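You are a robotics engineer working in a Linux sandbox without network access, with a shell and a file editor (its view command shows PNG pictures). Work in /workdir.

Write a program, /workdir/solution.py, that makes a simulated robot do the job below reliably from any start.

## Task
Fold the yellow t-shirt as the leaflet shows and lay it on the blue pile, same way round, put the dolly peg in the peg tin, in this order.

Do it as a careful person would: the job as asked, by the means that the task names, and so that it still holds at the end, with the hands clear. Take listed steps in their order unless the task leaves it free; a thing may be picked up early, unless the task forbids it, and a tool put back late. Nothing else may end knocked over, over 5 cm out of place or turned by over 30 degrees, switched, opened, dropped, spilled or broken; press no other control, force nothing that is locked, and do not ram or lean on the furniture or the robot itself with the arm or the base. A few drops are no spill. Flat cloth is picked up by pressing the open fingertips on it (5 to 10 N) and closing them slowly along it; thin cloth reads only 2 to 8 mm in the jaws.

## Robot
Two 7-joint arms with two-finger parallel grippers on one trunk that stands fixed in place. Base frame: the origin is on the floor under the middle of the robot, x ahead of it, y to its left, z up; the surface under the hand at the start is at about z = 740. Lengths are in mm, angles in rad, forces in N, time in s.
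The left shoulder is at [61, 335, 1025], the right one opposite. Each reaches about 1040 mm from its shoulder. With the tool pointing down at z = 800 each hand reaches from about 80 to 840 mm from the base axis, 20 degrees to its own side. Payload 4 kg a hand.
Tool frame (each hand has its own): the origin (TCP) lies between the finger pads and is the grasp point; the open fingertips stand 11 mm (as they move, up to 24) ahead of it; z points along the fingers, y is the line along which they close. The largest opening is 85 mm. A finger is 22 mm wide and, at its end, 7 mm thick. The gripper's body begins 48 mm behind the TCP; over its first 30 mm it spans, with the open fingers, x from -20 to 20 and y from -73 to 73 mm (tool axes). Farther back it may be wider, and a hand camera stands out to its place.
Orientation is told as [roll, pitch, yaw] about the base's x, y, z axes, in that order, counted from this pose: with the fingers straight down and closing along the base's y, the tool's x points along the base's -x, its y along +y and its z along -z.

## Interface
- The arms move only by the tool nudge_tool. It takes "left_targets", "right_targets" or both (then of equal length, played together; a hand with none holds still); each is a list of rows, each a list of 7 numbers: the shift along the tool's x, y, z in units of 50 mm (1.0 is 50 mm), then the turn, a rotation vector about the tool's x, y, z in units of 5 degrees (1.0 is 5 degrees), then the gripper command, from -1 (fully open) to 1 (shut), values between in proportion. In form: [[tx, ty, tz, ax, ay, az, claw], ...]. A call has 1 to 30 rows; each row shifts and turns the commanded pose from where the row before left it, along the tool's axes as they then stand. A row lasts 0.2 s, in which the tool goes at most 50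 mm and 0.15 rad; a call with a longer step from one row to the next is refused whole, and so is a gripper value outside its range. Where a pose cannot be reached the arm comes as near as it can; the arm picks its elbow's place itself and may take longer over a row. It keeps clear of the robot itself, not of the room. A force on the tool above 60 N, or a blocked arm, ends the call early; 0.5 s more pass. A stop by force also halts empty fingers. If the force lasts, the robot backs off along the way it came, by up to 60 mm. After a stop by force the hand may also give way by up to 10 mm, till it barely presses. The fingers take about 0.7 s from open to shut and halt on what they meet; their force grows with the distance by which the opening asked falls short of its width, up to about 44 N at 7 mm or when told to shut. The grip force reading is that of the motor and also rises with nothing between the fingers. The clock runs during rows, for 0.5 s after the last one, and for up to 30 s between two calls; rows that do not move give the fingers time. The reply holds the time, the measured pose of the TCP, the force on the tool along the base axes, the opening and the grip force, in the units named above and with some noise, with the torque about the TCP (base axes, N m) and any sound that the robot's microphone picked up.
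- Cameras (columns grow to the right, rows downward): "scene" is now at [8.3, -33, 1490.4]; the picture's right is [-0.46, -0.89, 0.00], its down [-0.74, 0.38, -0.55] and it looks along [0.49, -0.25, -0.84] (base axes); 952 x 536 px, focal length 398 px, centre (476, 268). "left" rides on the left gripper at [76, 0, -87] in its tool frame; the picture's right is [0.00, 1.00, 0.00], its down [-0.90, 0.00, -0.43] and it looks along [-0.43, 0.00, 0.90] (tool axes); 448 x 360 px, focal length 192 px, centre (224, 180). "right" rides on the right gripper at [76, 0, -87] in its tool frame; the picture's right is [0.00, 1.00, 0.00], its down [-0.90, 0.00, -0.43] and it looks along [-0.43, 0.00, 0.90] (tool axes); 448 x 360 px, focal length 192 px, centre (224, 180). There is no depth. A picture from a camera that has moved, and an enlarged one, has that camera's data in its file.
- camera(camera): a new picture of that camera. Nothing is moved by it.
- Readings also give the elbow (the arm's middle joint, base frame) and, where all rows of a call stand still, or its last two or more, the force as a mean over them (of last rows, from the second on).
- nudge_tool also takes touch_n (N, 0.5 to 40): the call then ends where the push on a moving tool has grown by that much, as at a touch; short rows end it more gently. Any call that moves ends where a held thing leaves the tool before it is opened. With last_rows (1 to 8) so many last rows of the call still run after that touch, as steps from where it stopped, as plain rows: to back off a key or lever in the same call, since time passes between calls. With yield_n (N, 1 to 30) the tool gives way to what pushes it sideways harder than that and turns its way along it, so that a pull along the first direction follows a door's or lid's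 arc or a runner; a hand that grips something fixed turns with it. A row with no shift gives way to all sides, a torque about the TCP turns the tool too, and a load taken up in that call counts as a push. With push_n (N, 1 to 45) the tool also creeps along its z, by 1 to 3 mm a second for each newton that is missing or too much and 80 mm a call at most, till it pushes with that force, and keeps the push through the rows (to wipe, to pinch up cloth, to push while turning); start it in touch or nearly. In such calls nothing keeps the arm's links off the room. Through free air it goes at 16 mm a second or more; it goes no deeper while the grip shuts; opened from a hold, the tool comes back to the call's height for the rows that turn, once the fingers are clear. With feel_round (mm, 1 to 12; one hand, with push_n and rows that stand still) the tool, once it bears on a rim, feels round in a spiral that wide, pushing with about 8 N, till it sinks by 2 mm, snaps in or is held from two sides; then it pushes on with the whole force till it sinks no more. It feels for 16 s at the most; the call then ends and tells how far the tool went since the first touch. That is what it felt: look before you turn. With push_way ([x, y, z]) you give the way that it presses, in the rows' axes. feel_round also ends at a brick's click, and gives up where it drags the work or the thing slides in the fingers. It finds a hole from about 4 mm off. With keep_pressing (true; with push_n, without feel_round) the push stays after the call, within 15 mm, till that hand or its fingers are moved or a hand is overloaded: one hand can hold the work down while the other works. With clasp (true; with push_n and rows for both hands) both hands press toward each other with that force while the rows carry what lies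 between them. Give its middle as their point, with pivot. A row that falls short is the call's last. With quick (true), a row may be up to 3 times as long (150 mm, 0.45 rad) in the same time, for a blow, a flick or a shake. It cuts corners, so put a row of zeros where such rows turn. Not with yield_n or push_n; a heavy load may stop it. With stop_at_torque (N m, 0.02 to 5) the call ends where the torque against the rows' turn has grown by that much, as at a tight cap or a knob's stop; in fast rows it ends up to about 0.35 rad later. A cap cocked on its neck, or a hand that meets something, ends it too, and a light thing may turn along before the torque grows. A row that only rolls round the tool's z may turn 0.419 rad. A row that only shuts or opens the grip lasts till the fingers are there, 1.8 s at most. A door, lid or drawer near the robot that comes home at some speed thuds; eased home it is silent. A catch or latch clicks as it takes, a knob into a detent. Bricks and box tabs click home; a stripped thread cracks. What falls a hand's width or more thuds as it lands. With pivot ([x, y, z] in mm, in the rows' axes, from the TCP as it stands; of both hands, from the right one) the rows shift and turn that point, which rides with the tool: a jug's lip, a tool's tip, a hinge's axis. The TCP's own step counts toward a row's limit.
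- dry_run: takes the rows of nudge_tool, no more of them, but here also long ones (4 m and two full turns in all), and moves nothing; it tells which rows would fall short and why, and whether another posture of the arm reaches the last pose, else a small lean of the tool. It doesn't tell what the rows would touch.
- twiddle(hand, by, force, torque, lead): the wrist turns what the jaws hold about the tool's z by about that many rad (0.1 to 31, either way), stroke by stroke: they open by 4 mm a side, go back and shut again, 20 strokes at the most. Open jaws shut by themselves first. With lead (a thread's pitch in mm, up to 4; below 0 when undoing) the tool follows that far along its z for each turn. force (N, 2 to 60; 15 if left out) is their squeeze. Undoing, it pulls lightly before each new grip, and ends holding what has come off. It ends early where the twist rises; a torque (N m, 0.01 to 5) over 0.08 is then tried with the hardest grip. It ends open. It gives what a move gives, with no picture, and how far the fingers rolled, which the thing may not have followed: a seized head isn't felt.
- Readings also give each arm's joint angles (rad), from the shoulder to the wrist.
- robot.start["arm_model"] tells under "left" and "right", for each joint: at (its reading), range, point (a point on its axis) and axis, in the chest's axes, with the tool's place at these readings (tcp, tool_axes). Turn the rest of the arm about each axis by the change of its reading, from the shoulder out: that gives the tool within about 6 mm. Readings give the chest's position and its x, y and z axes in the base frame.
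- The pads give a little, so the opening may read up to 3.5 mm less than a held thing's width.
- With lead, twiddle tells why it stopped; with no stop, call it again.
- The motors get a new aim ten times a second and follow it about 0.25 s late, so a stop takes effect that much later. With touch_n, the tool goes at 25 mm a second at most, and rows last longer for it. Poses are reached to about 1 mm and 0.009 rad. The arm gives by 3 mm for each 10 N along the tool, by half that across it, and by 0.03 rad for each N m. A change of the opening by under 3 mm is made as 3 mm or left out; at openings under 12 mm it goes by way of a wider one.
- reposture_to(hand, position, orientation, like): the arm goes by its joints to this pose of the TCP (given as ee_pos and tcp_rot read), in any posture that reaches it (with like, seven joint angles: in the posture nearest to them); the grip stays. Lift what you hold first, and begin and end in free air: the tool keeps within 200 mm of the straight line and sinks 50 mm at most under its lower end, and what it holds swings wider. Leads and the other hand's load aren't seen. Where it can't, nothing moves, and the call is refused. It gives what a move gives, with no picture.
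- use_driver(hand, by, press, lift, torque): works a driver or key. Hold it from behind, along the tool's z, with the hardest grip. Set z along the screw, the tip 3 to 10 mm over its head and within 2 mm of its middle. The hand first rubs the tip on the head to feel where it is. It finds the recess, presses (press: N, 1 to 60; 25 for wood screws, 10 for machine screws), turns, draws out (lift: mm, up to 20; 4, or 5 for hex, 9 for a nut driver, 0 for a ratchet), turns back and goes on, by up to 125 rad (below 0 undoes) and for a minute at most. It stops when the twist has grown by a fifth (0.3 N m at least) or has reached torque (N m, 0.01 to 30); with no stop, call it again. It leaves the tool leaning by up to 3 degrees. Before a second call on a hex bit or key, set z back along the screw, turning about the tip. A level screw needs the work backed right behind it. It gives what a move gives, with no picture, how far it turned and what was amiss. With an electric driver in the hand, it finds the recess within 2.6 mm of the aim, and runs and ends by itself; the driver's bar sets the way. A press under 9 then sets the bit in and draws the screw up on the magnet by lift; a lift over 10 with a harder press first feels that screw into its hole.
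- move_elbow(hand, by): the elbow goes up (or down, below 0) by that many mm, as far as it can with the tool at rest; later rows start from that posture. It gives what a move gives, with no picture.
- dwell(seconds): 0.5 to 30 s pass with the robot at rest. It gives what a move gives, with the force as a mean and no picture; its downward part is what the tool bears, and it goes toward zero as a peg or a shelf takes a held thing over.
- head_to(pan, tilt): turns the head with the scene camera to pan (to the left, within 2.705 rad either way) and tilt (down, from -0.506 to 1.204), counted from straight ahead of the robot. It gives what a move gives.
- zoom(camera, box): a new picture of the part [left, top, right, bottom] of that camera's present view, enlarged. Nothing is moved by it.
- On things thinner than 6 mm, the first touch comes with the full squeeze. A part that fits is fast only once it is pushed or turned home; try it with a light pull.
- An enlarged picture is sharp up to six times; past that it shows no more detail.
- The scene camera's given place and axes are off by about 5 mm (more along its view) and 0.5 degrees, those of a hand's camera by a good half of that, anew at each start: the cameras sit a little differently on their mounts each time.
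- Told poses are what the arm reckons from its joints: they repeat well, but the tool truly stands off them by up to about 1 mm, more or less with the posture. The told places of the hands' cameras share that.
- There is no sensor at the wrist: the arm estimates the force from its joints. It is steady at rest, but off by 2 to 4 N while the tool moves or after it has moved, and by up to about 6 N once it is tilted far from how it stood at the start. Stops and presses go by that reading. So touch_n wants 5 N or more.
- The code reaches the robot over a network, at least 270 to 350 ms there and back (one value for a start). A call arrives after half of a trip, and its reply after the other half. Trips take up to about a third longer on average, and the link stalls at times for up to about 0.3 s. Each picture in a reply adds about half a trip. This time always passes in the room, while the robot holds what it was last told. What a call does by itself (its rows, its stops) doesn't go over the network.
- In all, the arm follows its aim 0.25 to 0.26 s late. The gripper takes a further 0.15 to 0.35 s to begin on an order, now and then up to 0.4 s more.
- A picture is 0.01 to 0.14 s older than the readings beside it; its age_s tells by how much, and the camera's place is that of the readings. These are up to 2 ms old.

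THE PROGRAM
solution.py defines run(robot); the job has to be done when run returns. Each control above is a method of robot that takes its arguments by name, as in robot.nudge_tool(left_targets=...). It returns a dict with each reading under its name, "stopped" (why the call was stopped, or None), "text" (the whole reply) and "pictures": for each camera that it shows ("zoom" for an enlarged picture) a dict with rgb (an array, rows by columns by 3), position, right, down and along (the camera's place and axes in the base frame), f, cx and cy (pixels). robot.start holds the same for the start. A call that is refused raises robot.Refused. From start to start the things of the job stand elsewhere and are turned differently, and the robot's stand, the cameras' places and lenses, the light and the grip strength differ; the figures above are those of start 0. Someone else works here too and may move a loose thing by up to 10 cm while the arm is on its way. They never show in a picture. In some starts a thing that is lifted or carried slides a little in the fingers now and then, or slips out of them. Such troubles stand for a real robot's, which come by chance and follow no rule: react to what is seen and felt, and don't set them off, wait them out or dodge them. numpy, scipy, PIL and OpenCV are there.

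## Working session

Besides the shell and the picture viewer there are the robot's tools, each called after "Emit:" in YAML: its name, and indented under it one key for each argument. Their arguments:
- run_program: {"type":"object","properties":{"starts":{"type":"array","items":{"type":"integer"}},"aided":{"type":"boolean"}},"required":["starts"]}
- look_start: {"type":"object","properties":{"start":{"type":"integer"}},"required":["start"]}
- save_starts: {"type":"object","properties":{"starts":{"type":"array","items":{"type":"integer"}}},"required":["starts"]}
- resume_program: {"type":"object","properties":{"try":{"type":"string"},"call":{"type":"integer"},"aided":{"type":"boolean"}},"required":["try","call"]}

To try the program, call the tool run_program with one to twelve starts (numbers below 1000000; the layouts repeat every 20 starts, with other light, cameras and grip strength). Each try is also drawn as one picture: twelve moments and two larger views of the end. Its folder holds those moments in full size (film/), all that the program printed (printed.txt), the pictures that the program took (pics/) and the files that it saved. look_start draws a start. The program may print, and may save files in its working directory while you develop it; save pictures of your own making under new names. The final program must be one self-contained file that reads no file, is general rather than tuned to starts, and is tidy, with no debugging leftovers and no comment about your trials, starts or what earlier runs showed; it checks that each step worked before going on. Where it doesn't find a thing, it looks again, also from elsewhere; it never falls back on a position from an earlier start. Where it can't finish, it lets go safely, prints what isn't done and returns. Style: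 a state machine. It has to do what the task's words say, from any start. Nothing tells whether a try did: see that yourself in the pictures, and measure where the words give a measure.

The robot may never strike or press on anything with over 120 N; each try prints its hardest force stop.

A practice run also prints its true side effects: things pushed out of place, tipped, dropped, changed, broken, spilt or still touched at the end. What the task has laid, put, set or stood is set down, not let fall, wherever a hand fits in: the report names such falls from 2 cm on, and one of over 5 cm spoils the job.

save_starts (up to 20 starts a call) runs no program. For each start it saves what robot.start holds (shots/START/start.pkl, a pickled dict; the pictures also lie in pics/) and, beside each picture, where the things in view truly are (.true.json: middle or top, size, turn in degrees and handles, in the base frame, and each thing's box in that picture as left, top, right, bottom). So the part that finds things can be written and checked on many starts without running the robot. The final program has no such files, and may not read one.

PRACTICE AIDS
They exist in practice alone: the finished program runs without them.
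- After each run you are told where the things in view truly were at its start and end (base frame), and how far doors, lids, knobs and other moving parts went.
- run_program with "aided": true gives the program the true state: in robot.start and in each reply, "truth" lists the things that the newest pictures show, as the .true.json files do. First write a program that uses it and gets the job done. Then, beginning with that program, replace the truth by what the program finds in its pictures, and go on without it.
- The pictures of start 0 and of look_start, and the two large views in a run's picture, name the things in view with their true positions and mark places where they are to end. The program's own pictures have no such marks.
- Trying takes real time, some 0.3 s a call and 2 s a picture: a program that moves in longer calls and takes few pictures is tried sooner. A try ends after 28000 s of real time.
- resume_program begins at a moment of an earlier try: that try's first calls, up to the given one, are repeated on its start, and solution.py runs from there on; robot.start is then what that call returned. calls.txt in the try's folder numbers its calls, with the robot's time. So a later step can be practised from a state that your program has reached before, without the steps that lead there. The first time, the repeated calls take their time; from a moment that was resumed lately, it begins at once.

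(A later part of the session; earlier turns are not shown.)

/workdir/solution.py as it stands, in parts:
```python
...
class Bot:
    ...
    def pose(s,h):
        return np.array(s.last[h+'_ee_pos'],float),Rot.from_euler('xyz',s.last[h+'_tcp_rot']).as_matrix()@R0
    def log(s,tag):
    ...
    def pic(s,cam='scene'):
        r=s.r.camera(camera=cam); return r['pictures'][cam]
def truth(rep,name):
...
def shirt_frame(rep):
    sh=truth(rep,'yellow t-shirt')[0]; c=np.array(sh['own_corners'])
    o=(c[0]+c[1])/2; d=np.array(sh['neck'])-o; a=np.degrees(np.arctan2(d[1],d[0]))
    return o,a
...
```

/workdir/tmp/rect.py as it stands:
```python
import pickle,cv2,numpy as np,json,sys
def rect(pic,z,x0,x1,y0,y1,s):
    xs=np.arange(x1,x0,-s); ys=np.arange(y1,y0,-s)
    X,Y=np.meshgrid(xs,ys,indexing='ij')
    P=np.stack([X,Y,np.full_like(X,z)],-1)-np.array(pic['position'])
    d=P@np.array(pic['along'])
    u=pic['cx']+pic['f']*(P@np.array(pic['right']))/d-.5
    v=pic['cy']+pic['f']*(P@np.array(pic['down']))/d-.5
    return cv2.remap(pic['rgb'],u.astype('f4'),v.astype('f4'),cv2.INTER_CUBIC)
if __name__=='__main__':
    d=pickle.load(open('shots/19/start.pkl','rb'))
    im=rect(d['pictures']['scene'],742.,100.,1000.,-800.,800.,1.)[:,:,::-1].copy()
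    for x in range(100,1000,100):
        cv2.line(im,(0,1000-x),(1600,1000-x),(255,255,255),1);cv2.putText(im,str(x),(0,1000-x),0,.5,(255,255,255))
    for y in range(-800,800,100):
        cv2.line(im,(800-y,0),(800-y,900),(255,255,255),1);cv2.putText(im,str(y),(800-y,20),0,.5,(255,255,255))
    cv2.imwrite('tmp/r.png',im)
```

View /workdir/tmp/a.png

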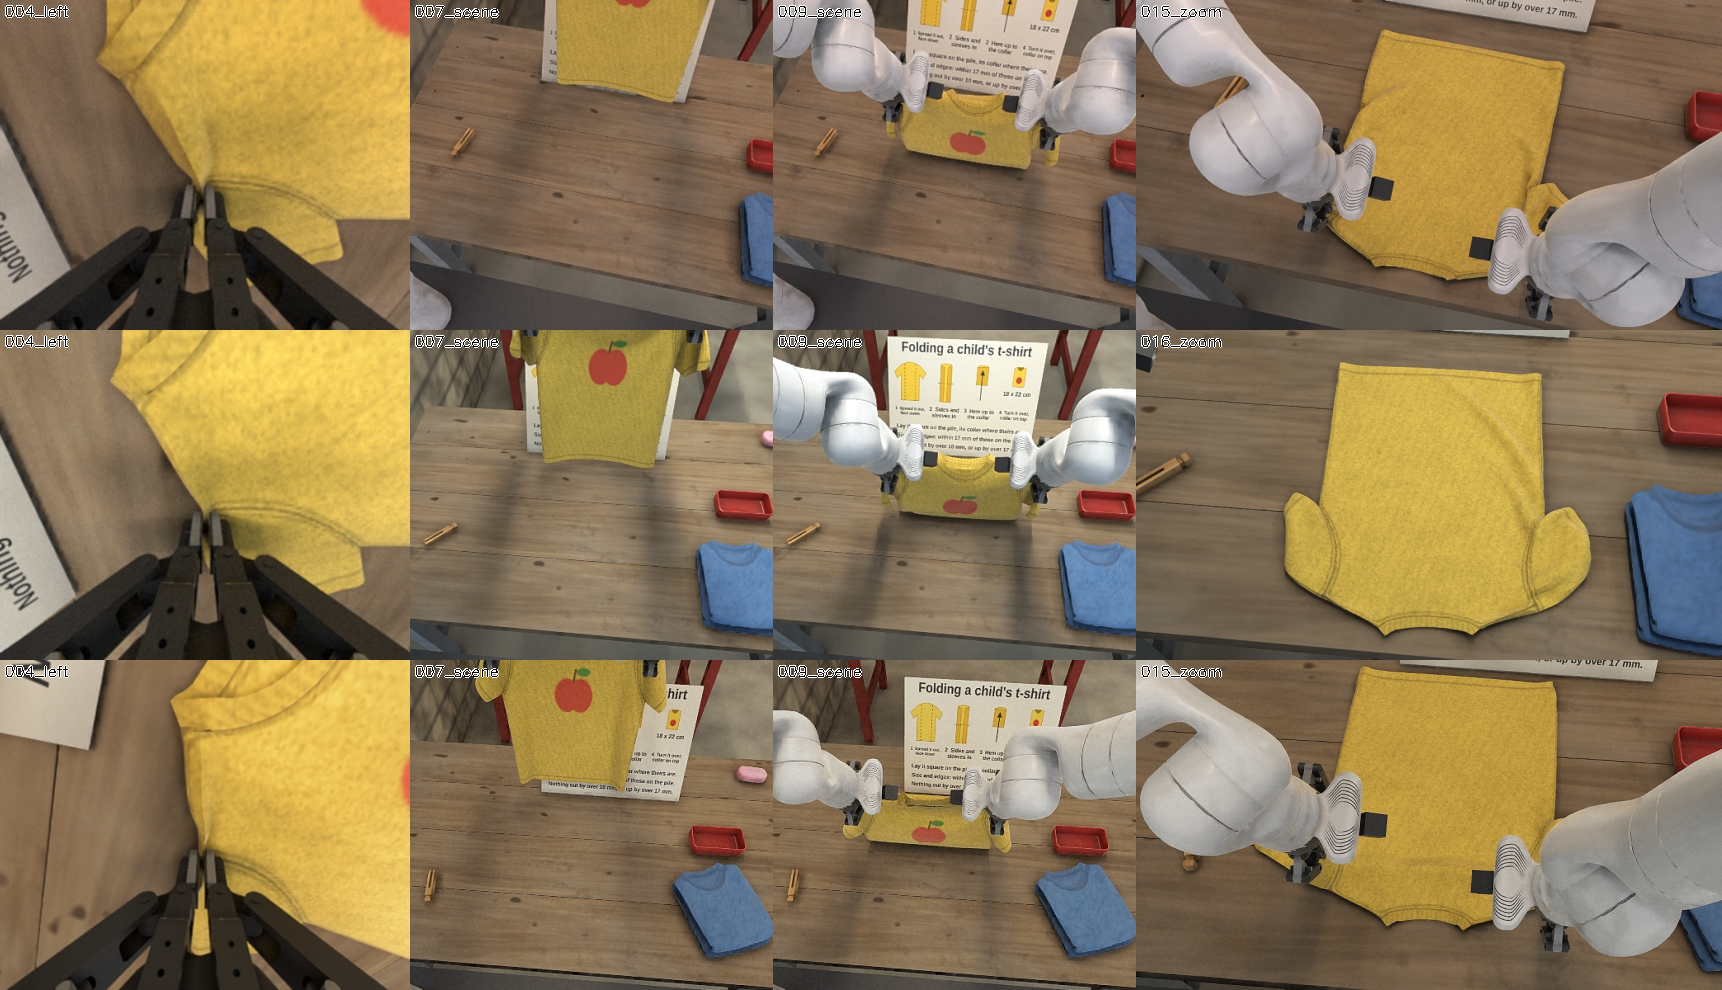

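```bash
cd /workdir; cat > dev/lib.py <<'E'
import numpy as np, cv2, time, builtins, pickle
from scipy.spatial.transform import Rotation as Rot
_LOG=open('log.txt','a')
def print(*a,**k): builtins.print(*a,file=_LOG,flush=True)
np.set_printoptions(precision=1,suppress=True)
TABLE=740.; TIP=23.5; WRIST=333.
SIDE={'left':1,'right':-1}; OTHER={'left':'right','right':'left'}
R0=np.diag([-1.,1.,-1.])
def unit(deg): return np.array([np.cos(np.radians(deg)),np.sin(np.radians(deg))])
def ang(v): return float(np.degrees(np.arctan2(v[1],v[0])))
def wrap(a,about=0.): return (a-about+180.)%360.-180.+about
def pose(xy,z,yaw,lean=(0,0),w=0.): return np.array([xy[0],xy[1],z,yaw,lean[0],lean[1],w],float)
def alter(p,xy=None,z=None,yaw=None,lean=None,w=None,dz=0.):
    q=p.copy()
    if xy is not None: q[:2]=xy
    if z is not None: q[2]=z
    if yaw is not None: q[3]=yaw
    if lean is not None: q[4:6]=lean
    if w is not None: q[6]=w
    q[2]+=dz
    return q
def axes(p): return (Rot.from_rotvec([-p[5],p[4],0],degrees=True)*Rot.from_euler('z',p[3],degrees=True)).as_matrix()@R0
def tcp(p): return p[:3]-TIP*axes(p)[:,2]
def shoulder(h): return np.array([61.,335.*SIDE[h],1025.])
def stretch(h,p): return np.linalg.norm(p[:3]-WRIST*axes(p)[:,2]-shoulder(h))
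DMIN,DMAX=268.,712.
def reachable(h,p,along=None):
    """leans the tool as little as needed"""
    if DMIN<=stretch(h,p)<=DMAX: return p
    if along is None:
        d=(p[:3]-WRIST*axes(p)[:,2]-shoulder(h))[:2]; along=d/np.linalg.norm(d)
    best=None
    for k in np.arange(.5,55,.5):
        for s in(1,-1):
            q=alter(p,lean=p[4:6]+s*k*np.asarray(along)); d=stretch(h,q)
            miss=max(DMIN-d,d-DMAX)
            if miss<=0: return q
            if best is None or miss+.3*k<best[0]: best=(miss+.3*k,q)
    return best[1]
class Bot:
    def __init__(s,robot):
        s.r=robot; s.last=robot.start; s.t0=time.time(); s.p={}
        s.sc=robot.start['pictures'].get('scene')
        for h in SIDE:
            t,R=s.read(h); z=-R[:,2]; tilt=np.degrees(np.arccos(np.clip(z[2],-1,1)))
            lean=tilt*z[:2]/max(np.linalg.norm(z[:2]),1e-9)
            M=Rot.from_rotvec([-lean[1],lean[0],0],degrees=True).as_matrix().T@R@R0
            tip=t+TIP*R[:,2]; w=s.last[h+'_width']
            az=ang(tip-shoulder(h))
            yaw=wrap(ang(M[:,0]),az+SIDE[h]*180-np.degrees(s.last[h+'_joint angles'][6]))
            s.p[h]=pose(tip,tip[2],yaw,lean,0 if s.last[h+'_grip_force']>3 else min(w,85))
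    def read(s,h):
        return np.array(s.last[h+'_ee_pos'],float),Rot.from_euler('xyz',s.last[h+'_tcp_rot']).as_matrix()@R0
    def log(s,tag):
        l=s.last
        ex=[x for x in l['text'].split('\n') if not x.startswith(('left_','right_','time','chest','head','truth')) and 'joints allow' not in x]
        if ex: print('   TEXT',tag,ex)
        print(tag,'t=%.1f real=%.0f'%(l['time'],time.time()-s.t0),*['\n    %s %s tip%s F%s w%.1f g%.1f j%s'%(h[0],s.p[h],s.read(h)[0]+TIP*s.read(h)[1][:,2],l[h+'_ft_force'],l[h+'_width'],l[h+'_grip_force'],np.array(l[h+'_joint angles'])) for h in SIDE])
    def play(s,paths,tag='',**kw):
        n=max(len(v) for v in paths.values())
        for k in range(0,n,30):
            a={}
            for h,pa in paths.items():
                t,R=s.read(h); rows=[]
                for i in range(k,min(n,k+30)):
                    p=pa[min(i,len(pa)-1)]; q,Q=tcp(p),axes(p)
                    rows.append([*map(float,R.T@(q-t)/50),*map(float,Rot.from_matrix(R.T@Q).as_rotvec(degrees=True)/5),float(np.clip(1-2*p[6]/85,-1,1))])
                    t,R=q,Q; s.p[h]=p
                a[h+'_targets']=rows
            s.last=s.r.nudge_tool(**a,**kw)
            s.log(tag)
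            if s.last['stopped']: return False
            for h in paths:
                if np.linalg.norm(s.read(h)[0]-tcp(s.p[h]))>12: raise RuntimeError('short '+tag)
        return True
    def plan(s,keys,step=46.,turn=7.8,start=None):
        cur={h:(start or s.p)[h] for h in keys}; paths={h:[] for h in keys}
        for i in range(max(len(v) for v in keys.values())):
            nx={h:v[min(i,len(v)-1)] for h,v in keys.items()}
            n=max(1,*[int(np.ceil(max(np.linalg.norm((nx[h]-cur[h])[:3])/step,np.linalg.norm((nx[h]-cur[h])[3:6])/turn))) for h in keys])
            while True:
                seg={h:[reachable(h,cur[h]+(nx[h]-cur[h])*j/n) for j in range(n+1)] for h in keys}
                if n>150 or all(np.linalg.norm(tcp(a)-tcp(b))<48 and Rot.from_matrix(axes(a).T@axes(b)).magnitude()<.14 for v in seg.values() for a,b in zip(v,v[1:])): break
                n+=1
            for h in keys: paths[h]+=seg[h][1:]
            cur=nx
        return paths
    def go(s,tag,keys,step=46.,hold=0,**kw):
        paths=s.plan(keys,step)
        for h in paths: paths[h]+=[paths[h][-1]]*hold
        return s.play(paths,tag,**kw)
    def pic(s,cam='scene'):
        r=s.r.camera(camera=cam); s.seen=r
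        if cam=='scene': s.sc=r['pictures'][cam]
        return r['pictures'][cam]
    def zoom(s,x0,x1,y0,y1):
        p=s.sc
        P=np.array([[x,y,TABLE] for x in(x0,x1) for y in (y0,y1)],float)-p['position']; d=P@np.array(p['along'])
        u=p['cx']+p['f']*(P@np.array(p['right']))/d; v=p['cy']+p['f']*(P@np.array(p['down']))/d
        r=s.r.zoom(camera='scene',box=[int(max(0,u.min())),int(max(0,v.min())),int(min(951,u.max())),int(min(535,v.max()))]); s.seen=r
        return r['pictures']['zoom']
def truth(rep,name):
    return [t for t in rep['truth'] if t['name']==name and 'centre' in t]
def tr(rep):
    for t in rep.get('truth',[]):
        if 'yellow' in t['name']: print('TRUTH',{k:t[k] for k in t if k not in('name','box')})
def pinch_pose(h,edge_pt,normal,yaw_about,inner=22.,w=30.,lean=0.):
    """edge_pt on the cloth's edge, normal (deg) outward"""
    n=unit(normal); t=unit(normal+90)
    yaw=normal-90+180*np.round((yaw_about-normal+90)/180)
    if t@(shoulder(h)[:2]-edge_pt[:2])<0: t=-t
    p=reachable(h,pose(edge_pt[:2]-n*(inner-w/2),TABLE+5,yaw,t*lean,w),along=t)
    tilt=np.linalg.norm(p[4:6]); p[2]=TABLE+3+11*np.sin(np.radians(tilt))
    return p
def pinch(b,hands,force=7,rows=5,together=True):
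    for hs in ([hands] if together else [[h] for h in hands]):
        b.play({h:[b.p[h]]*2+[alter(b.p[h],w=b.p[h][6]*(1-i/rows)) for i in range(1,rows+1)]+[alter(b.p[h],w=0)] for h in hs},'pinch',push_n=force)
def park(h,yaw=None): return pose((330,SIDE[h]*480),960,SIDE[h]*90 if yaw is None else yaw,w=30)
E
cat > dev/stages.py <<'E'
def flip(b,V):
    st=b.r.start
    sh=truth(st,'yellow t-shirt')[0]; c=np.array(sh['own_corners'])[:,:2]
    o=(c[0]+c[1])/2; a=ang(np.array(sh['neck'][:2])-o)
    pile=max(truth(st,'folded blue t-shirt'),key=lambda t:t['centre'][2])
    pa=np.radians(pile['yaw']+90); pl=pile['centre'][1]+5+95*np.cos(pa)+115*abs(np.sin(pa))
    yc=max(0,pl+262); x0=o[0]+np.interp(o[0],[190,350],[25,-5])
    print('yc',yc,'x0',x0)
    P={h:pinch_pose(h,o+400*unit(a)+s*145*unit(a+90),a+s*27,s*110,inner=V.get('inner',22)) for h,s in SIDE.items()}
    b.go('above',{h:[alter(P[h],dz=35),P[h]] for h in SIDE})
    pinch(b,list(SIDE),rows=V.get('rows',5),together=V.get('together',True))
    half=np.linalg.norm(P['left'][:2]-P['right'][:2])/2+V.get('spread',3)
    roll=V.get('roll',0)
    def K(pts,w=0): return {h:[pose((x,y+s*half),z,s*90,(-p,-s*r),w) for x,y,z,p,r in pts] for h,s in SIDE.items()}
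    k=K([(x0+300,(yc+o[1])/2,1040,20,roll),(x0+350,yc,1160,45,roll),(x0+490,yc,1165,60,roll)])
    b.go('lift',{h:[alter(P[h],xy=P[h][:2]-25*unit(a),dz=60,w=0)]+k[h] for h in SIDE},step=42)
    b.go('lay',K([(x0+445,yc,1120,55,roll),(x0+250,yc,935,35,roll),(x0+85,yc,775,20,roll/2),(x0+52,yc,750,20,0)]),step=30)
    paths=b.plan({h:[alter(b.p[h],w=30),alter(b.p[h],w=30,xy=b.p[h][:2]-[20,0],dz=25),alter(b.p[h],w=30,dz=90),park(h)] for h in SIDE})
    b.play(paths,'release')
    b.zoom(x0-40,x0+490,yc-290,yc+290); tr(b.seen)
    return x0,yc
def side_fold(b,V,s,sh,x0,yc):
    far='left' if s>0 else 'right'; near=OTHER[far]
    c=np.array(sh['own_corners'])[:,:2]; N=np.array(sh['neck'][:2])
    H=(c[0]+c[1])/2; a=ang(H-N); eu,ev=unit(a),s*unit(a+90)
    hem=max(c[:2],key=lambda p:p@ev); tip=max(c[2:],key=lambda p:p@ev)
    sho=N+34*eu+145*ev; d=(tip-sho)/np.linalg.norm(tip-sho)
    F=V.get('F',90); inner=V.get('inner',22)
    if V.get('mode','top')=='top':
        nA=ang(d)+s*90; A=tip-d*V.get('back',30)
    else:
        nA=a+s*61; A=tip+unit(nA-s*90)*20
    P={near:pinch_pose(near,A,nA,-s*118,inner=inner),far:pinch_pose(far,hem-eu*18,a+s*90,0,inner=inner)}
    M={near:A-unit(nA)*inner,far:hem-eu*18-ev*inner}
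    dy={near:-2*wrap(nA-(a+s*90))*V.get('twist',1),far:0}
    b.go('above',{h:[alter(P[h],z=880),alter(P[h],dz=30),P[h]] for h in SIDE})
    pinch(b,list(SIDE),rows=V.get('rows',5),together=V.get('together',True))
    keys={h:[] for h in SIDE}; n=16
    for h in SIDE:
        r0=(P[h][:2]-N)@ev-F; r1=(M[h]-N)@ev-F
        base0=P[h][:2]-r0*ev; base1=M[h]-r1*ev
        for i in range(1,n+1):
            t=i/n; th=np.pi*t; r=r0+(r1-r0)*min(1,t*4)
            lean=P[h][4:6]*(1-t*(h==near))-ev*V.get('endlean',25)*t
            keys[h].append(pose(base0+(base1-base0)*t+ev*r*np.cos(th),P[h][2]*(1-t)+(TABLE+14)*t+V.get('arc',.85)*r1*np.sin(th),P[h][3]+dy[h]*t,lean,0))
    b.go('fold',{h:v[:n//2] for h,v in keys.items()})
    b.pic()
    b.go('fold',{h:v[n//2:] for h,v in keys.items()})
    b.go('release',{h:[alter(b.p[h],w=30),alter(b.p[h],w=30,xy=b.p[h][:2]-20*ev,dz=25),alter(b.p[h],w=30,dz=110),park(h)] for h in SIDE})
    b.zoom(x0-40,x0+490,yc-290,yc+290); tr(b.seen)
def which(robot):
    key=tuple(robot.start['left_ee_pos'][:2])
    L={0:(531.1,113.4),1:(486.5,242.2),2:(514.7,173.2),3:(433.0,153.6),4:(451.7,83.8),5:(457.5,45.8),6:(554.2,293.8),7:(492.3,230.4),8:(465.8,280.9),9:(509.9,187.6),10:(523.5,346.0),11:(509.1,188.6),12:(491.5,233.4),13:(470.1,272.6),14:(375.3,25.2),15:(548.2,304.2),16:(512.1,181.5),17:(423.5,178.8),18:(505.1,199.8),19:(497.9,219.0)}
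    return min(L,key=lambda k:np.hypot(L[k][0]-key[0],L[k][1]-key[1]))
E
cat > dev/e5.py <<'E'
def run(robot):
    b=Bot(robot); k=which(robot)
    V={19:{},18:dict(mode='cuff'),15:dict(roll=10,twist=.5),3:dict(together=False),7:dict(rows=3,roll=10),10:dict(inner=17,spread=6),8:dict(mode='cuff',roll=10,together=False,rows=3),12:dict(inner=27,twist=0)}[k]
    print(k,V)
    try:
        x0,yc=flip(b,V)
        sh=truth(b.seen,'yellow t-shirt')[0]
        side_fold(b,V,-1,sh,x0,yc)
        side_fold(b,V,1,sh,x0,yc)
    except Exception as e:
        import traceback; print(traceback.format_exc())
E
cat > mk.sh <<'E'
#!/bin/bash
cat dev/lib.py dev/stages.py dev/$1.py > solution.py; python3 -m py_compile solution.py; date
E
cat > tmp/fake.py <<'E'
# kinematics-free dummy robot to catch python errors and refused rows
import pickle,json,sys,runpy,numpy as np,os,copy
from scipy.spatial.transform import Rotation as Rot
R0=np.diag([-1.,1.,-1.])
class Fake:
    class Refused(Exception): pass
    def __init__(s,k):
        s.start=pickle.load(open(f'/workdir/shots/{k}/start.pkl','rb'))
        s.start['truth']=json.load(open(f'/workdir/shots/{k}/pics/000_scene.true.json'))['things']
        s.s=copy.deepcopy(s.start); s.s['text']=''
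        for t in s.s['truth']:
            if 'yellow' in t['name']:
                o=np.mean(t['own_corners'][:2],0); x=o[0]; y=30
                t['own_corners']=[[x+434,y+166,742],[x+434,y-166,742],[x+88,y-250,742],[x+88,y+250,742]]; t['neck']=[x,y,742]
    def nudge_tool(s,left_targets=None,right_targets=None,**kw):
        s.s=dict(s.s)
        for h,rows in(('left',left_targets),('right',right_targets)):
            if not rows: continue
            assert len(rows)<=30
            p=np.array(s.s[h+'_ee_pos']); R=Rot.from_euler('xyz',s.s[h+'_tcp_rot']).as_matrix()@R0
            for r in rows:
                r=np.array(r); assert np.linalg.norm(r[:3])<=1.0001 and (np.linalg.norm(r[3:6])*np.radians(5)<=.15 or np.abs(r[:5]).max()<1e-6),r
                p=p+R@r[:3]*50; R=R@Rot.from_rotvec(r[3:6]*5,degrees=True).as_matrix()
            s.s[h+'_ee_pos']=list(p); s.s[h+'_tcp_rot']=list(Rot.from_matrix(R@R0).as_euler('xyz'))
            s.s[h+'_width']=max(4,(1-rows[-1][6])*42.5)
        s.s['time']+=len(left_targets or right_targets)*.2+.9
        return s.s
    def camera(s,camera): return s.s
    def zoom(s,camera,box): return dict(s.s,pictures={'zoom':s.s['pictures'][camera]})
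    def __getattr__(s,n): return lambda **k:s.s
os.chdir('/workdir/tmp')
for k in sys.argv[1:]:
    if os.path.exists('log.txt'): os.remove('log.txt')
    f=Fake(int(k)); runpy.run_path('/workdir/solution.py')['run'](f)
    t=open('log.txt').read(); print(k,f.s['time'],t[t.find('Traceback'):] if 'Traceback' in t else 'ok')
E
./mk.sh e5; python3 tmp/fake.py 19 18 15 3 7 10 8 12; cut -c1-60 tmp/log.txt | head -50
```

```text
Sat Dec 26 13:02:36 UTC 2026
19 66.0 ok
18 58.199999999999996 ok
15 57.0 ok
3 73.7 ok
7 65.00000000000001 ok
10 66.4 ok
8 63.1 ok
12 56.8 ok
12 {'inner': 27, 'twist': 0}
yc 19.955570687601693 x0 226.78125
   TEXT above ['']
above t=6.9 real=0 
    l [588.7 138.3 791.2 109.1   0.    0.   33.4] tip[588.7 
    r [ 585.7 -153.2  792.5 -132.7   -0.     0.    33.4] tip
   TEXT above ['']
above t=8.4 real=0 
    l [595.2 132.  743.  116.4   0.    0.   30. ] tip[595.2 
    r [ 592.3 -147.1  743.  -117.6    0.     0.    30. ] tip
   TEXT pinch ['']
pinch t=10.9 real=0 
    l [595.2 132.  743.  116.4   0.    0.    0. ] tip[595.2 
    r [ 592.3 -147.1  743.  -117.6    0.     0.     0. ] tip
   TEXT lift ['']
lift t=15.0 real=0 
    l [ 716.8  162.5 1165.    90.   -60.     0.     0. ] tip
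    r [ 716.8 -122.6 1165.   -90.   -60.     0.     0. ] tip
   TEXT lay ['']
lay t=20.3 real=0 
    l [278.8 162.5 750.   90.  -14.1  -9.9   0. ] tip[278.8 
    r [ 278.8 -122.6  750.   -90.   -17.8    4.5    0. ] tip
   TEXT release ['']
release t=23.8 real=0 
    l [330. 480. 960.  90.   0.   0.  30.] tip[330. 480. 960
    r [ 330. -480.  960.  -90.    0.    0.   30.] tip[ 330. 
TRUTH {'centre': [436.0, -6.0, 742.0], 'corners': [[203.0, -
   TEXT above ['']
above t=28.5 real=0 
    l [ 289.5 -187.8  743.   117.2    0.     0.    30. ] tip
    r [ 620.5 -124.   743.     0.     0.     0.    30. ] tip
   TEXT pinch ['']
pinch t=31.0 real=0 
    l [ 289.5 -187.8  743.   117.2    0.     0.     0. ] tip
    r [ 620.5 -124.   743.     0.     0.     0.     0. ] tip
   TEXT fold ['']
fold t=33.5 real=0 
    l [296.1 -60.  851.3 117.2   0.   12.5   0. ] tip[296.1 
    r [620.5 -60.  790.1   0.    0.   12.5   0. ] tip[620.5 
   TEXT fold ['']
fold t=36.0 real=0 
    l [302.8  61.  754.  117.2   0.   25.    0. ] tip[302.8 
    r [620.5 -11.  754.    0.   -2.3  23.1   0. ] tip[620.5 
   TEXT release ['']
release t=40.3 real=0 
    l [330. 480. 960.  90.   0.   0.  30.] tip[330. 480. 960
    r [ 330. -480.  960.  -90.    0.    0.   30.] tip[ 330. 
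TRUTH {'centre': [436.0, -6.0, 742.0], 'corners': [[203.0, -
   TEXT above ['']
above t=45.2 real=0 
```

```bash
cd /workdir; python3 -c "
import pickle
for i in range(20):
    d=pickle.load(open(f'shots/{i}/start.pkl','rb')); print(i,d['left_joint angles'],d['right_joint angles'],d['left_elbow'],d['right_elbow'])
"
```

```text
0 [0.12, 0.604, -0.553, 1.293, 0.312, 1.33, 2.473] [0.531, 0.438, 0.969, 1.503, -0.363, 1.391, -2.684] [295.0, 307.9, 1373.0] [222.0, -243.9, 1403.9]
1 [-0.063, 0.33, -0.372, 1.44, 0.12, 1.395, 2.829] [-0.428, 0.543, -0.965, 1.403, 0.445, 1.421, 2.608] [193.9, 343.9, 1424.0] [250.9, -426.0, 1388.0]
2 [-0.073, 0.51, -0.675, 1.335, 0.314, 1.403, 2.552] [-0.291, 0.49, -0.899, 1.37, 0.38, 1.457, 2.55] [261.0, 351.9, 1393.9] [242.8, -392.9, 1398.0]
3 [0.047, 0.302, -0.529, 1.534, 0.154, 1.347, 2.552] [-0.456, 0.593, -1.094, 1.574, 0.539, 1.307, 2.431] [182.1, 330.0, 1428.1] [263.0, -439.9, 1376.9]
4 [0.248, 0.428, -0.478, 1.419, 0.197, 1.342, 2.41] [0.508, 0.398, 0.986, 1.553, -0.335, 1.37, -2.634] [228.0, 294.0, 1409.1] [211.0, -255.1, 1410.0]
5 [0.403, 0.49, -0.346, 1.393, 0.168, 1.286, 2.384] [-0.689, 0.572, -1.175, 1.508, 0.531, 1.412, 2.628] [243.0, 258.0, 1397.2] [226.1, -479.4, 1381.8]
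6 [-0.529, 0.773, -1.194, 1.379, 0.714, 1.454, 2.505] [-0.021, 0.578, -0.703, 1.321, 0.367, 1.37, 2.47] [305.0, 484.0, 1329.9] [286.0, -342.0, 1379.1]
7 [-0.483, 0.625, -1.246, 1.466, 0.592, 1.47, 2.381] [-0.007, 0.525, -0.625, 1.295, 0.302, 1.415, 2.539] [270.1, 451.0, 1369.0] [267.9, -338.0, 1391.1]
8 [2.339, -0.702, 1.536, 1.606, 0.702, 1.566, 2.323] [-0.307, 0.506, -0.923, 1.398, 0.4, 1.431, 2.532] [254.1, 513.9, 1349.8] [248.0, -398.0, 1395.0]
9 [-0.192, 0.538, -0.829, 1.396, 0.394, 1.377, 2.501] [-0.44, 0.567, -0.974, 1.459, 0.469, 1.363, 2.583] [265.9, 378.0, 1389.2] [257.1, -431.9, 1382.9]
10 [0.513, 0.482, 0.86, 1.492, -0.368, 1.335, -2.766] [-0.099, 0.337, -0.768, 1.45, 0.234, 1.449, 2.471] [237.2, 238.9, 1396.1] [193.0, -349.9, 1422.9]
11 [-0.202, 0.572, -0.836, 1.48, 0.433, 1.283, 2.466] [-0.557, 0.644, -1.321, 1.506, 0.625, 1.475, 2.365] [278.0, 382.0, 1381.0] [264.9, -469.0, 1364.9]
12 [-0.216, 0.422, -0.642, 1.525, 0.258, 1.281, 2.683] [-0.545, 0.634, -1.311, 1.496, 0.616, 1.478, 2.375] [223.8, 372.8, 1410.0] [262.9, -465.0, 1368.1]
13 [-0.545, 0.415, -1.016, 1.489, 0.354, 1.435, 2.658] [-0.278, 0.56, -0.883, 1.524, 0.443, 1.267, 2.478] [197.0, 423.0, 1411.9] [267.9, -397.9, 1384.0]
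14 [0.705, 0.326, -0.086, 1.491, 0.028, 1.328, 2.349] [0.529, 0.475, 0.92, 1.522, -0.384, 1.335, -2.714] [166.0, 247.1, 1424.2] [233.8, -237.0, 1396.8]
15 [-0.384, 0.576, -0.738, 1.401, 0.389, 1.312, 2.77] [0.016, 0.377, -0.677, 1.484, 0.237, 1.365, 2.435] [267.0, 421.1, 1379.9] [210.9, -334.0, 1418.1]
16 [-0.105, 0.494, -0.702, 1.319, 0.314, 1.438, 2.566] [-0.431, 0.565, -1.059, 1.539, 0.501, 1.333, 2.459] [254.1, 356.9, 1397.0] [257.0, -429.9, 1383.0]
17 [-0.091, 0.258, -0.628, 1.538, 0.152, 1.396, 2.594] [-0.012, 0.569, -0.702, 1.279, 0.36, 1.417, 2.478] [162.9, 346.1, 1433.1] [283.0, -340.1, 1380.9]
18 [-0.192, 0.529, -0.754, 1.51, 0.374, 1.25, 2.531] [-0.449, 0.552, -1.079, 1.517, 0.492, 1.368, 2.473] [263.9, 376.9, 1390.0] [249.9, -431.8, 1385.9]
19 [-0.33, 0.557, -0.922, 1.546, 0.457, 1.269, 2.484] [-0.208, 0.52, -0.834, 1.379, 0.382, 1.407, 2.517] [264.2, 407.9, 1385.0] [259.0, -380.0, 1391.9]
```

```bash
cd /workdir; python3 - <<'E'
s=open('dev/lib.py').read()
s=s.replace("az+SIDE[h]*180-np.degrees(s.last[h+'_joint angles'][6]))","az+SIDE[h]*(180-np.degrees(s.last[h+'_joint angles'][6])))")
s=s.replace("""        s.sc=robot.start['pictures'].get('scene')
""","""        s.sc=robot.start['pictures'].get('scene')
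        for h in SIDE:
            if s.last[h+'_joint angles'][1]<0 and s.last['time']<1:
                s.last=robot.reposture_to(hand=h,position=s.last[h+'_ee_pos'],orientation=s.last[h+'_tcp_rot'],like=[-0.33,0.557,-0.922,1.546,0.457,1.269,2.484]); print(s.last['text'])
""")
s=s.replace("if not x.startswith(","if x and not x.startswith(")
open('dev/lib.py','w').write(s)
s=open('dev/stages.py').read()
s=s.replace("pinch_pose(near,A,nA,-s*118,","pinch_pose(near,A,nA,-s*150,")
open('dev/stages.py','w').write(s)
E
./mk.sh e5; python3 tmp/fake.py 19 18 15 3 7 10 8 12
```

```text
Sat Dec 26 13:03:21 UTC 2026
19 61.90000000000001 ok
18 53.10000000000001 ok
15 52.900000000000006 ok
3 69.60000000000001 ok
7 61.100000000000016 ok
10 66.4 ok
8 58.000000000000014 ok
12 52.7 ok
```

Emit:
run_program:
  starts: [19,18,15,3,7,10,8,12]
  aided: true

```text
start 19: the program ran to its end; ended at 81 s after 20 calls; force stops 0; side effects: none; picture: runs/007_start19/film.png
truly, at the start (base frame, mm): yellow t-shirt middle [483.0, 37.0, 742.0], its own corners (two of the hem, then the upper outer ends) [[252.0, 203.0, 742.0], [252.0, -130.0, 742.0], [598.0, -216.0, 743.0], [598.0, 289.0, 743.0]], the middle of its top edge [686.0, 37.0, 742.0], 100% lying open; dolly peg middle [495.0, 409.0, 748.0], turned 167.0 degrees; peg tin top [615.0, -400.0, 744.0], turned -90.0 degrees; folded blue t-shirt middle [388.0, -406.0, 771.0], turned -88.0 degrees; peg tin middle [615.0, -400.0, 757.0], turned -90.0 degrees; folded blue t-shirt middle [386.0, -402.0, 750.0], turned -91.0 degrees; leaflet middle [862.0, 52.0, 873.0], turned -90.0 degrees
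truly, at the end (base frame, mm): yellow t-shirt middle [464.0, 13.0, 750.0], its own corners (two of the hem, then the upper outer ends) [[656.0, 173.0, 747.0], [681.0, 3.0, 764.0], [375.0, 61.0, 757.0], [383.0, -57.0, 752.0]], the middle of its top edge [270.0, -5.0, 742.0], 51% lying open; dolly peg middle [495.0, 409.0, 748.0], turned 167.0 degrees; peg tin top [615.0, -400.0, 744.0], turned -90.0 degrees; folded blue t-shirt middle [388.0, -406.0, 771.0], turned -88.0 degrees; folded blue t-shirt middle [386.0, -402.0, 750.0], turned -91.0 degrees; peg tin middle [615.0, -400.0, 757.0], turned -90.0 degrees

start 18: the program ran to its end; ended at 83 s after 20 calls; force stops 0; side effects: none; picture: runs/007_start18/film.png
truly, at the start (base frame, mm): yellow t-shirt middle [497.0, -7.0, 742.0], its own corners (two of the hem, then the upper outer ends) [[266.0, 159.0, 742.0], [266.0, -174.0, 742.0], [612.0, -260.0, 743.0], [612.0, 245.0, 743.0]], the middle of its top edge [700.0, -7.0, 742.0], 100% lying open; dolly peg middle [459.0, 395.0, 748.0], turned -46.0 degrees; peg tin top [615.0, -400.0, 744.0], turned -90.0 degrees; folded blue t-shirt middle [380.0, -356.0, 771.0], turned -90.0 degrees; folded blue t-shirt middle [379.0, -354.0, 750.0], turned -93.0 degrees; peg tin middle [615.0, -400.0, 757.0], turned -90.0 degrees; leaflet middle [879.0, 7.0, 873.0], turned -90.0 degrees
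truly, at the end (base frame, mm): yellow t-shirt middle [482.0, 10.0, 748.0], its own corners (two of the hem, then the upper outer ends) [[706.0, 48.0, 750.0], [704.0, -2.0, 757.0], [357.0, 60.0, 757.0], [377.0, -58.0, 760.0]], the middle of its top edge [285.0, 3.0, 742.0], 49% lying open; dolly peg middle [459.0, 395.0, 748.0], turned -46.0 degrees; peg tin top [615.0, -400.0, 744.0], turned -90.0 degrees; folded blue t-shirt middle [380.0, -356.0, 771.0], turned -90.0 degrees; folded blue t-shirt middle [379.0, -354.0, 750.0], turned -93.0 degrees; peg tin middle [615.0, -400.0, 757.0], turned -90.0 degrees

start 15: the program ran to its end; ended at 31 s after 7 calls; force stops 0; side effects: none; picture: runs/007_start15/film.png
truly, at the start (base frame, mm): yellow t-shirt middle [466.0, 60.0, 742.0], its own corners (two of the hem, then the upper outer ends) [[235.0, 226.0, 742.0], [235.0, -107.0, 742.0], [581.0, -193.0, 743.0], [581.0, 312.0, 743.0]], the middle of its top edge [669.0, 60.0, 742.0], 100% lying open; dolly peg middle [367.0, 401.0, 748.0], turned -172.0 degrees; peg tin top [565.0, -350.0, 744.0], turned -90.0 degrees; folded blue t-shirt middle [367.0, -334.0, 771.0], turned -69.0 degrees; folded blue t-shirt middle [365.0, -330.0, 750.0], turned -72.0 degrees; peg tin middle [565.0, -350.0, 757.0], turned -90.0 degrees; leaflet middle [816.0, -55.0, 873.0], turned -91.0 degrees
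truly, at the end (base frame, mm): yellow t-shirt middle [451.0, 65.0, 743.0], its own corners (two of the hem, then the upper outer ends) [[677.0, 232.0, 742.0], [677.0, -91.0, 742.0], [344.0, -185.0, 750.0], [335.0, 311.0, 751.0]], the middle of its top edge [258.0, 62.0, 742.0], 100% lying open; dolly peg middle [367.0, 401.0, 748.0], turned -172.0 degrees; peg tin top [565.0, -350.0, 744.0], turned -90.0 degrees; leaflet middle [816.0, -55.0, 873.0], turned -91.0 degrees; folded blue t-shirt middle [367.0, -334.0, 771.0], turned -69.0 degrees; folded blue t-shirt middle [365.0, -330.0, 750.0], turned -72.0 degrees; peg tin middle [565.0, -350.0, 757.0], turned -90.0 degrees

start 3: the program ran to its end; ended at 85 s after 23 calls; force stops 0; side effects: none; picture: runs/007_start3/film.png
truly, at the start (base frame, mm): yellow t-shirt middle [578.0, -29.0, 742.0], its own corners (two of the hem, then the upper outer ends) [[349.0, 140.0, 742.0], [345.0, -193.0, 742.0], [690.0, -283.0, 743.0], [696.0, 222.0, 743.0]], the middle of its top edge [781.0, -32.0, 742.0], 100% lying open; dolly peg middle [383.0, 363.0, 748.0], turned -162.0 degrees; peg tin top [665.0, -500.0, 744.0], turned -90.0 degrees; folded blue t-shirt middle [459.0, -515.0, 771.0], turned -86.0 degrees; folded blue t-shirt middle [460.0, -509.0, 750.0], turned -88.0 degrees; peg tin middle [665.0, -500.0, 757.0], turned -90.0 degrees
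truly, at the end (base frame, mm): yellow t-shirt middle [533.0, -6.0, 749.0], its own corners (two of the hem, then the upper outer ends) [[757.0, 42.0, 751.0], [701.0, -148.0, 747.0], [483.0, -38.0, 765.0], [461.0, 20.0, 754.0]], the middle of its top edge [347.0, 4.0, 742.0], 54% lying open; dolly peg middle [383.0, 363.0, 748.0], turned -162.0 degrees; peg tin top [665.0, -500.0, 744.0], turned -90.0 degrees; folded blue t-shirt middle [459.0, -515.0, 771.0], turned -86.0 degrees; folded blue t-shirt middle [460.0, -509.0, 750.0], turned -88.0 degrees; peg tin middle [665.0, -500.0, 757.0], turned -90.0 degrees

start 7: the program ran to its end; ended at 28 s after 7 calls; force stops 0; side effects: none; picture: runs/007_start7/film.png
truly, at the start (base frame, mm): yellow t-shirt middle [530.0, 24.0, 742.0], its own corners (two of the hem, then the upper outer ends) [[307.0, 202.0, 742.0], [291.0, -131.0, 742.0], [633.0, -233.0, 743.0], [657.0, 271.0, 743.0]], the middle of its top edge [733.0, 15.0, 742.0], 100% lying open; dolly peg middle [452.0, 417.0, 748.0], turned 168.0 degrees; peg tin top [615.0, -400.0, 744.0], turned -90.0 degrees; folded blue t-shirt middle [388.0, -339.0, 771.0], turned -93.0 degrees; folded blue t-shirt middle [386.0, -339.0, 750.0], turned -96.0 degrees; peg tin middle [615.0, -400.0, 757.0], turned -90.0 degrees; leaflet middle [861.0, -151.0, 873.0], turned -86.0 degrees
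truly, at the end (base frame, mm): yellow t-shirt middle [504.0, 24.0, 744.0], its own corners (two of the hem, then the upper outer ends) [[730.0, 191.0, 742.0], [724.0, -118.0, 742.0], [443.0, -143.0, 770.0], [431.0, 212.0, 768.0]], the middle of its top edge [309.0, 19.0, 742.0], 96% lying open; dolly peg middle [452.0, 417.0, 748.0], turned 168.0 degrees; peg tin top [615.0, -400.0, 744.0], turned -90.0 degrees; leaflet middle [861.0, -151.0, 873.0], turned -86.0 degrees; folded blue t-shirt middle [388.0, -339.0, 771.0], turned -93.0 degrees; folded blue t-shirt middle [386.0, -339.0, 750.0], turned -96.0 degrees; peg tin middle [615.0, -400.0, 757.0], turned -90.0 degrees

start 10: the program ran to its end; ended at 37 s after 8 calls; force stops 0; side effects: none; picture: runs/007_start10/film.png
truly, at the start (base frame, mm): yellow t-shirt middle [544.0, 109.0, 742.0], its own corners (two of the hem, then the upper outer ends) [[321.0, 287.0, 742.0], [304.0, -46.0, 742.0], [646.0, -149.0, 743.0], [671.0, 355.0, 743.0]], the middle of its top edge [747.0, 98.0, 742.0], 100% lying open; dolly peg middle [463.0, 517.0, 748.0], turned 81.0 degrees; peg tin top [665.0, -350.0, 744.0], turned -90.0 degrees; folded blue t-shirt middle [438.0, -332.0, 771.0], turned -89.0 degrees; folded blue t-shirt middle [436.0, -329.0, 750.0], turned -92.0 degrees; peg tin middle [665.0, -350.0, 757.0], turned -90.0 degrees
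truly, at the end (base frame, mm): yellow t-shirt middle [514.0, 47.0, 743.0], its own corners (two of the hem, then the upper outer ends) [[741.0, 199.0, 744.0], [741.0, -111.0, 742.0], [412.0, -201.0, 749.0], [397.0, 291.0, 749.0]], the middle of its top edge [320.0, 45.0, 742.0], 100% lying open; dolly peg middle [463.0, 517.0, 748.0], turned 81.0 degrees; peg tin top [665.0, -350.0, 744.0], turned -90.0 degrees; folded blue t-shirt middle [438.0, -332.0, 771.0], turned -89.0 degrees; folded blue t-shirt middle [436.0, -329.0, 750.0], turned -92.0 degrees; leaflet middle [917.0, 47.0, 873.0], turned -91.0 degrees; peg tin middle [665.0, -350.0, 757.0], turned -90.0 degrees

start 8: the program ran to its end; ended at 83 s after 24 calls; force stops 0; side effects: none; picture: runs/007_start8/film.png
truly, at the start (base frame, mm): yellow t-shirt middle [439.0, 69.0, 742.0], its own corners (two of the hem, then the upper outer ends) [[212.0, 242.0, 742.0], [203.0, -91.0, 742.0], [547.0, -187.0, 743.0], [561.0, 318.0, 743.0]], the middle of its top edge [642.0, 63.0, 742.0], 100% lying open; dolly peg middle [435.0, 383.0, 748.0], turned -42.0 degrees; peg tin top [565.0, -350.0, 744.0], turned -90.0 degrees; peg tin middle [565.0, -350.0, 757.0], turned -90.0 degrees; folded blue t-shirt middle [378.0, -365.0, 771.0], turned -92.0 degrees; folded blue t-shirt middle [377.0, -363.0, 750.0], turned -94.0 degrees; leaflet middle [811.0, 17.0, 873.0], turned -89.0 degrees
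truly, at the end (base frame, mm): yellow t-shirt middle [432.0, 16.0, 748.0], its own corners (two of the hem, then the upper outer ends) [[616.0, 167.0, 742.0], [656.0, 3.0, 752.0], [314.0, 66.0, 752.0], [318.0, -47.0, 762.0]], the middle of its top edge [236.0, 7.0, 742.0], 54% lying open; dolly peg middle [435.0, 383.0, 748.0], turned -42.0 degrees; peg tin top [565.0, -350.0, 744.0], turned -90.0 degrees; folded blue t-shirt middle [378.0, -365.0, 771.0], turned -92.0 degrees; folded blue t-shirt middle [377.0, -363.0, 750.0], turned -94.0 degrees; peg tin middle [565.0, -350.0, 757.0], turned -90.0 degrees

start 12: the program ran to its end; ended at 70 s after 20 calls; force stops 0; side effects: none; picture: runs/007_start12/film.png
truly, at the start (base frame, mm): yellow t-shirt middle [436.0, -6.0, 742.0], its own corners (two of the hem, then the upper outer ends) [[206.0, 163.0, 742.0], [203.0, -170.0, 742.0], [548.0, -260.0, 743.0], [554.0, 245.0, 743.0]], the middle of its top edge [639.0, -8.0, 742.0], 100% lying open; dolly peg middle [317.0, 403.0, 748.0], turned 119.0 degrees; peg tin top [565.0, -400.0, 744.0], turned -90.0 degrees; folded blue t-shirt middle [334.0, -346.0, 771.0], turned -88.0 degrees; peg tin middle [565.0, -400.0, 757.0], turned -90.0 degrees; folded blue t-shirt middle [333.0, -342.0, 750.0], turned -90.0 degrees; leaflet middle [808.0, -13.0, 873.0], turned -89.0 degrees
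truly, at the end (base frame, mm): yellow t-shirt middle [410.0, 37.0, 749.0], its own corners (two of the hem, then the upper outer ends) [[631.0, 63.0, 758.0], [639.0, 16.0, 761.0], [274.0, 39.0, 755.0], [329.0, 11.0, 790.0]], the middle of its top edge [210.0, 34.0, 742.0], 45% lying open; dolly peg middle [317.0, 403.0, 748.0], turned 119.0 degrees; peg tin top [565.0, -400.0, 744.0], turned -90.0 degrees; folded blue t-shirt middle [334.0, -346.0, 771.0], turned -88.0 degrees; folded blue t-shirt middle [333.0, -342.0, 750.0], turned -90.0 degrees; peg tin middle [565.0, -400.0, 757.0], turned -90.0 degrees
```

```bash
cd /workdir; for s in 19 18 15 3 7 10 8 12; do echo "== $s"; grep -E 'TEXT|Error' runs/007_start$s/log.txt | cut -c1-330; grep -E 'real=' runs/007_start$s/log.txt | tail -1;  grep -A2 -E '^(fold|lift)' runs/007_start$s/log.txt | grep -o ' w[0-9.]* g[0-9.]*' | xargs; done
cat > tmp/top.py <<'E'
# usage: top.py run cols scale starts...   rectified zooms, one row per start
import sys,cv2,numpy as np,json,glob
sys.path.insert(0,'/workdir/tmp')
def load(f):
    p=json.load(open(f[:-4]+'.json')); p['rgb']=cv2.imread(f); return p
from rect import rect
if __name__=='__main__':
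    run,cols,s=sys.argv[1],int(sys.argv[2]),float(sys.argv[3]); ims=[]
    sel=None
    args=sys.argv[4:]
    if args and args[0].startswith('i='): sel=[int(x) for x in args[0][2:].split(',')]; args=args[1:]
    ds=[f'runs/{run}_start{k}' for k in args] or sorted(glob.glob(f'runs/{run}_start*'))
    for d in ds:
        fs=sorted(glob.glob(d+'/pics/*zoom.png'))
        if sel: fs=[fs[i] for i in sel if -len(fs)<=i<len(fs)]
        for f in fs:
            p=load(f); full=rect(p,745.,100.,900.,-800.,500.,4.)
            hsv=cv2.cvtColor(full,cv2.COLOR_BGR2HSV); m=(hsv[...,0]>18)&(hsv[...,0]<35)&(hsv[...,1]>130)&(hsv[...,2]>110)
            m=cv2.morphologyEx(m.astype('u1'),cv2.MORPH_OPEN,np.ones((5,5)))
            i,j=np.nonzero(m)
            if len(i)==0: continue
            cx,cy=900-4*(i.min()+i.max())/2,500-4*(j.min()+j.max())/2
            hw=max(130,(j.max()-j.min())*2+20); hh=250 if i.max()-i.min()>80 else 150
            hw=270 if hw>200 else 190 if hw>135 else 135
            im=rect(p,745.,cx-hh,cx+hh,cy-hw,cy+hw,s)
            cv2.putText(im,d.split('start')[1]+' '+f.split('/')[-1][:3],(3,14),0,.5,(255,255,255),1); ims.append(im)
    rows=[];cur=[]
    for im in ims:
        if sum(x.shape[1] for x in cur)+im.shape[1]>cols: rows.append(cur);cur=[]
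        cur.append(im)
    rows.append(cur)
    rows=[np.hstack([np.pad(x,((0,max(y.shape[0] for y in r)-x.shape[0]+2),(0,2),(0,0))) for x in r]) for r in rows]
    W=max(r.shape[1] for r in rows)
    cv2.imwrite('tmp/a.png',np.vstack([np.pad(r,((0,0),(0,W-r.shape[1]),(0,0))) for r in rows]))
E
rm -f tmp/a.png; python3 tmp/top.py 007 1800 1.6 19 18 3 8 12 15 7 10
```

```text
== 19
release t=80.6 real=713 
w3.2 g34.6 w3.2 g34.7 w3.5 g5.5 w2.8 g35.0 w3.5 g5.2 w2.8 g34.5 w0.0 g23.9 w2.0 g34.5 w0.0 g23.4 w2.0 g34.5
== 18
release t=81.9 real=699 
w3.0 g31.0 w3.0 g31.3 w4.9 g3.1 w3.0 g30.9 w3.0 g30.7 w3.0 g30.9 w1.9 g31.2 w2.3 g30.7 w1.9 g30.9 w2.3 g30.4
== 15
   TEXT above ['left hand out of reach, approached as far as the arm can: row 14 (row 14: the arm would meet the other arm; short by 24.0 mm and 0.017 rad)']
    if np.linalg.norm(s.read(h)[0]-tcp(s.p[h]))>12: raise RuntimeError('short '+tag)
RuntimeError: short above
above t=30.5 real=348 
w3.2 g26.2 w3.2 g26.9
== 3
release t=84.8 real=692 
w2.1 g31.9 w3.1 g31.8 w2.3 g28.4 w0.0 g18.5 w2.3 g28.7 w0.0 g18.2 w2.1 g32.0 w3.1 g32.0 w2.1 g32.0 w3.1 g31.7
== 7
   TEXT above ['left hand out of reach, approached as far as the arm can: row 14 (row 14: the arm would meet the other arm; short by 17.0 mm and 0.035 rad)']
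    if np.linalg.norm(s.read(h)[0]-tcp(s.p[h]))>12: raise RuntimeError('short '+tag)
RuntimeError: short above
above t=27.7 real=294 
w3.0 g29.0 w3.0 g28.7
== 10
   TEXT above ['left hand out of reach, approached as far as the arm can: row 15 (row 15: the arm would meet the other arm; short by 24.0 mm and 0.017 rad)', 'the right forearm leant on something, up to 7 N']
    if np.linalg.norm(s.read(h)[0]-tcp(s.p[h]))>12: raise RuntimeError('short '+tag)
RuntimeError: short above
above t=37.2 real=321 
w3.0 g27.3 w2.7 g26.4
== 8
release t=82.6 real=692 
w3.2 g33.4 w3.2 g31.9 w4.1 g32.8 w2.3 g32.6 w3.5 g33.3 w2.3 g32.4 w0.0 g21.5 w3.5 g32.6 w0.0 g20.9 w3.5 g32.4
== 12
release t=69.3 real=582 
w2.8 g32.1 w2.8 g33.8 w2.8 g33.6 w3.2 g31.5 w2.8 g33.7 w3.2 g31.6 w2.4 g31.7 w3.2 g34.0 w2.4 g32.1 w3.2 g33.9
```

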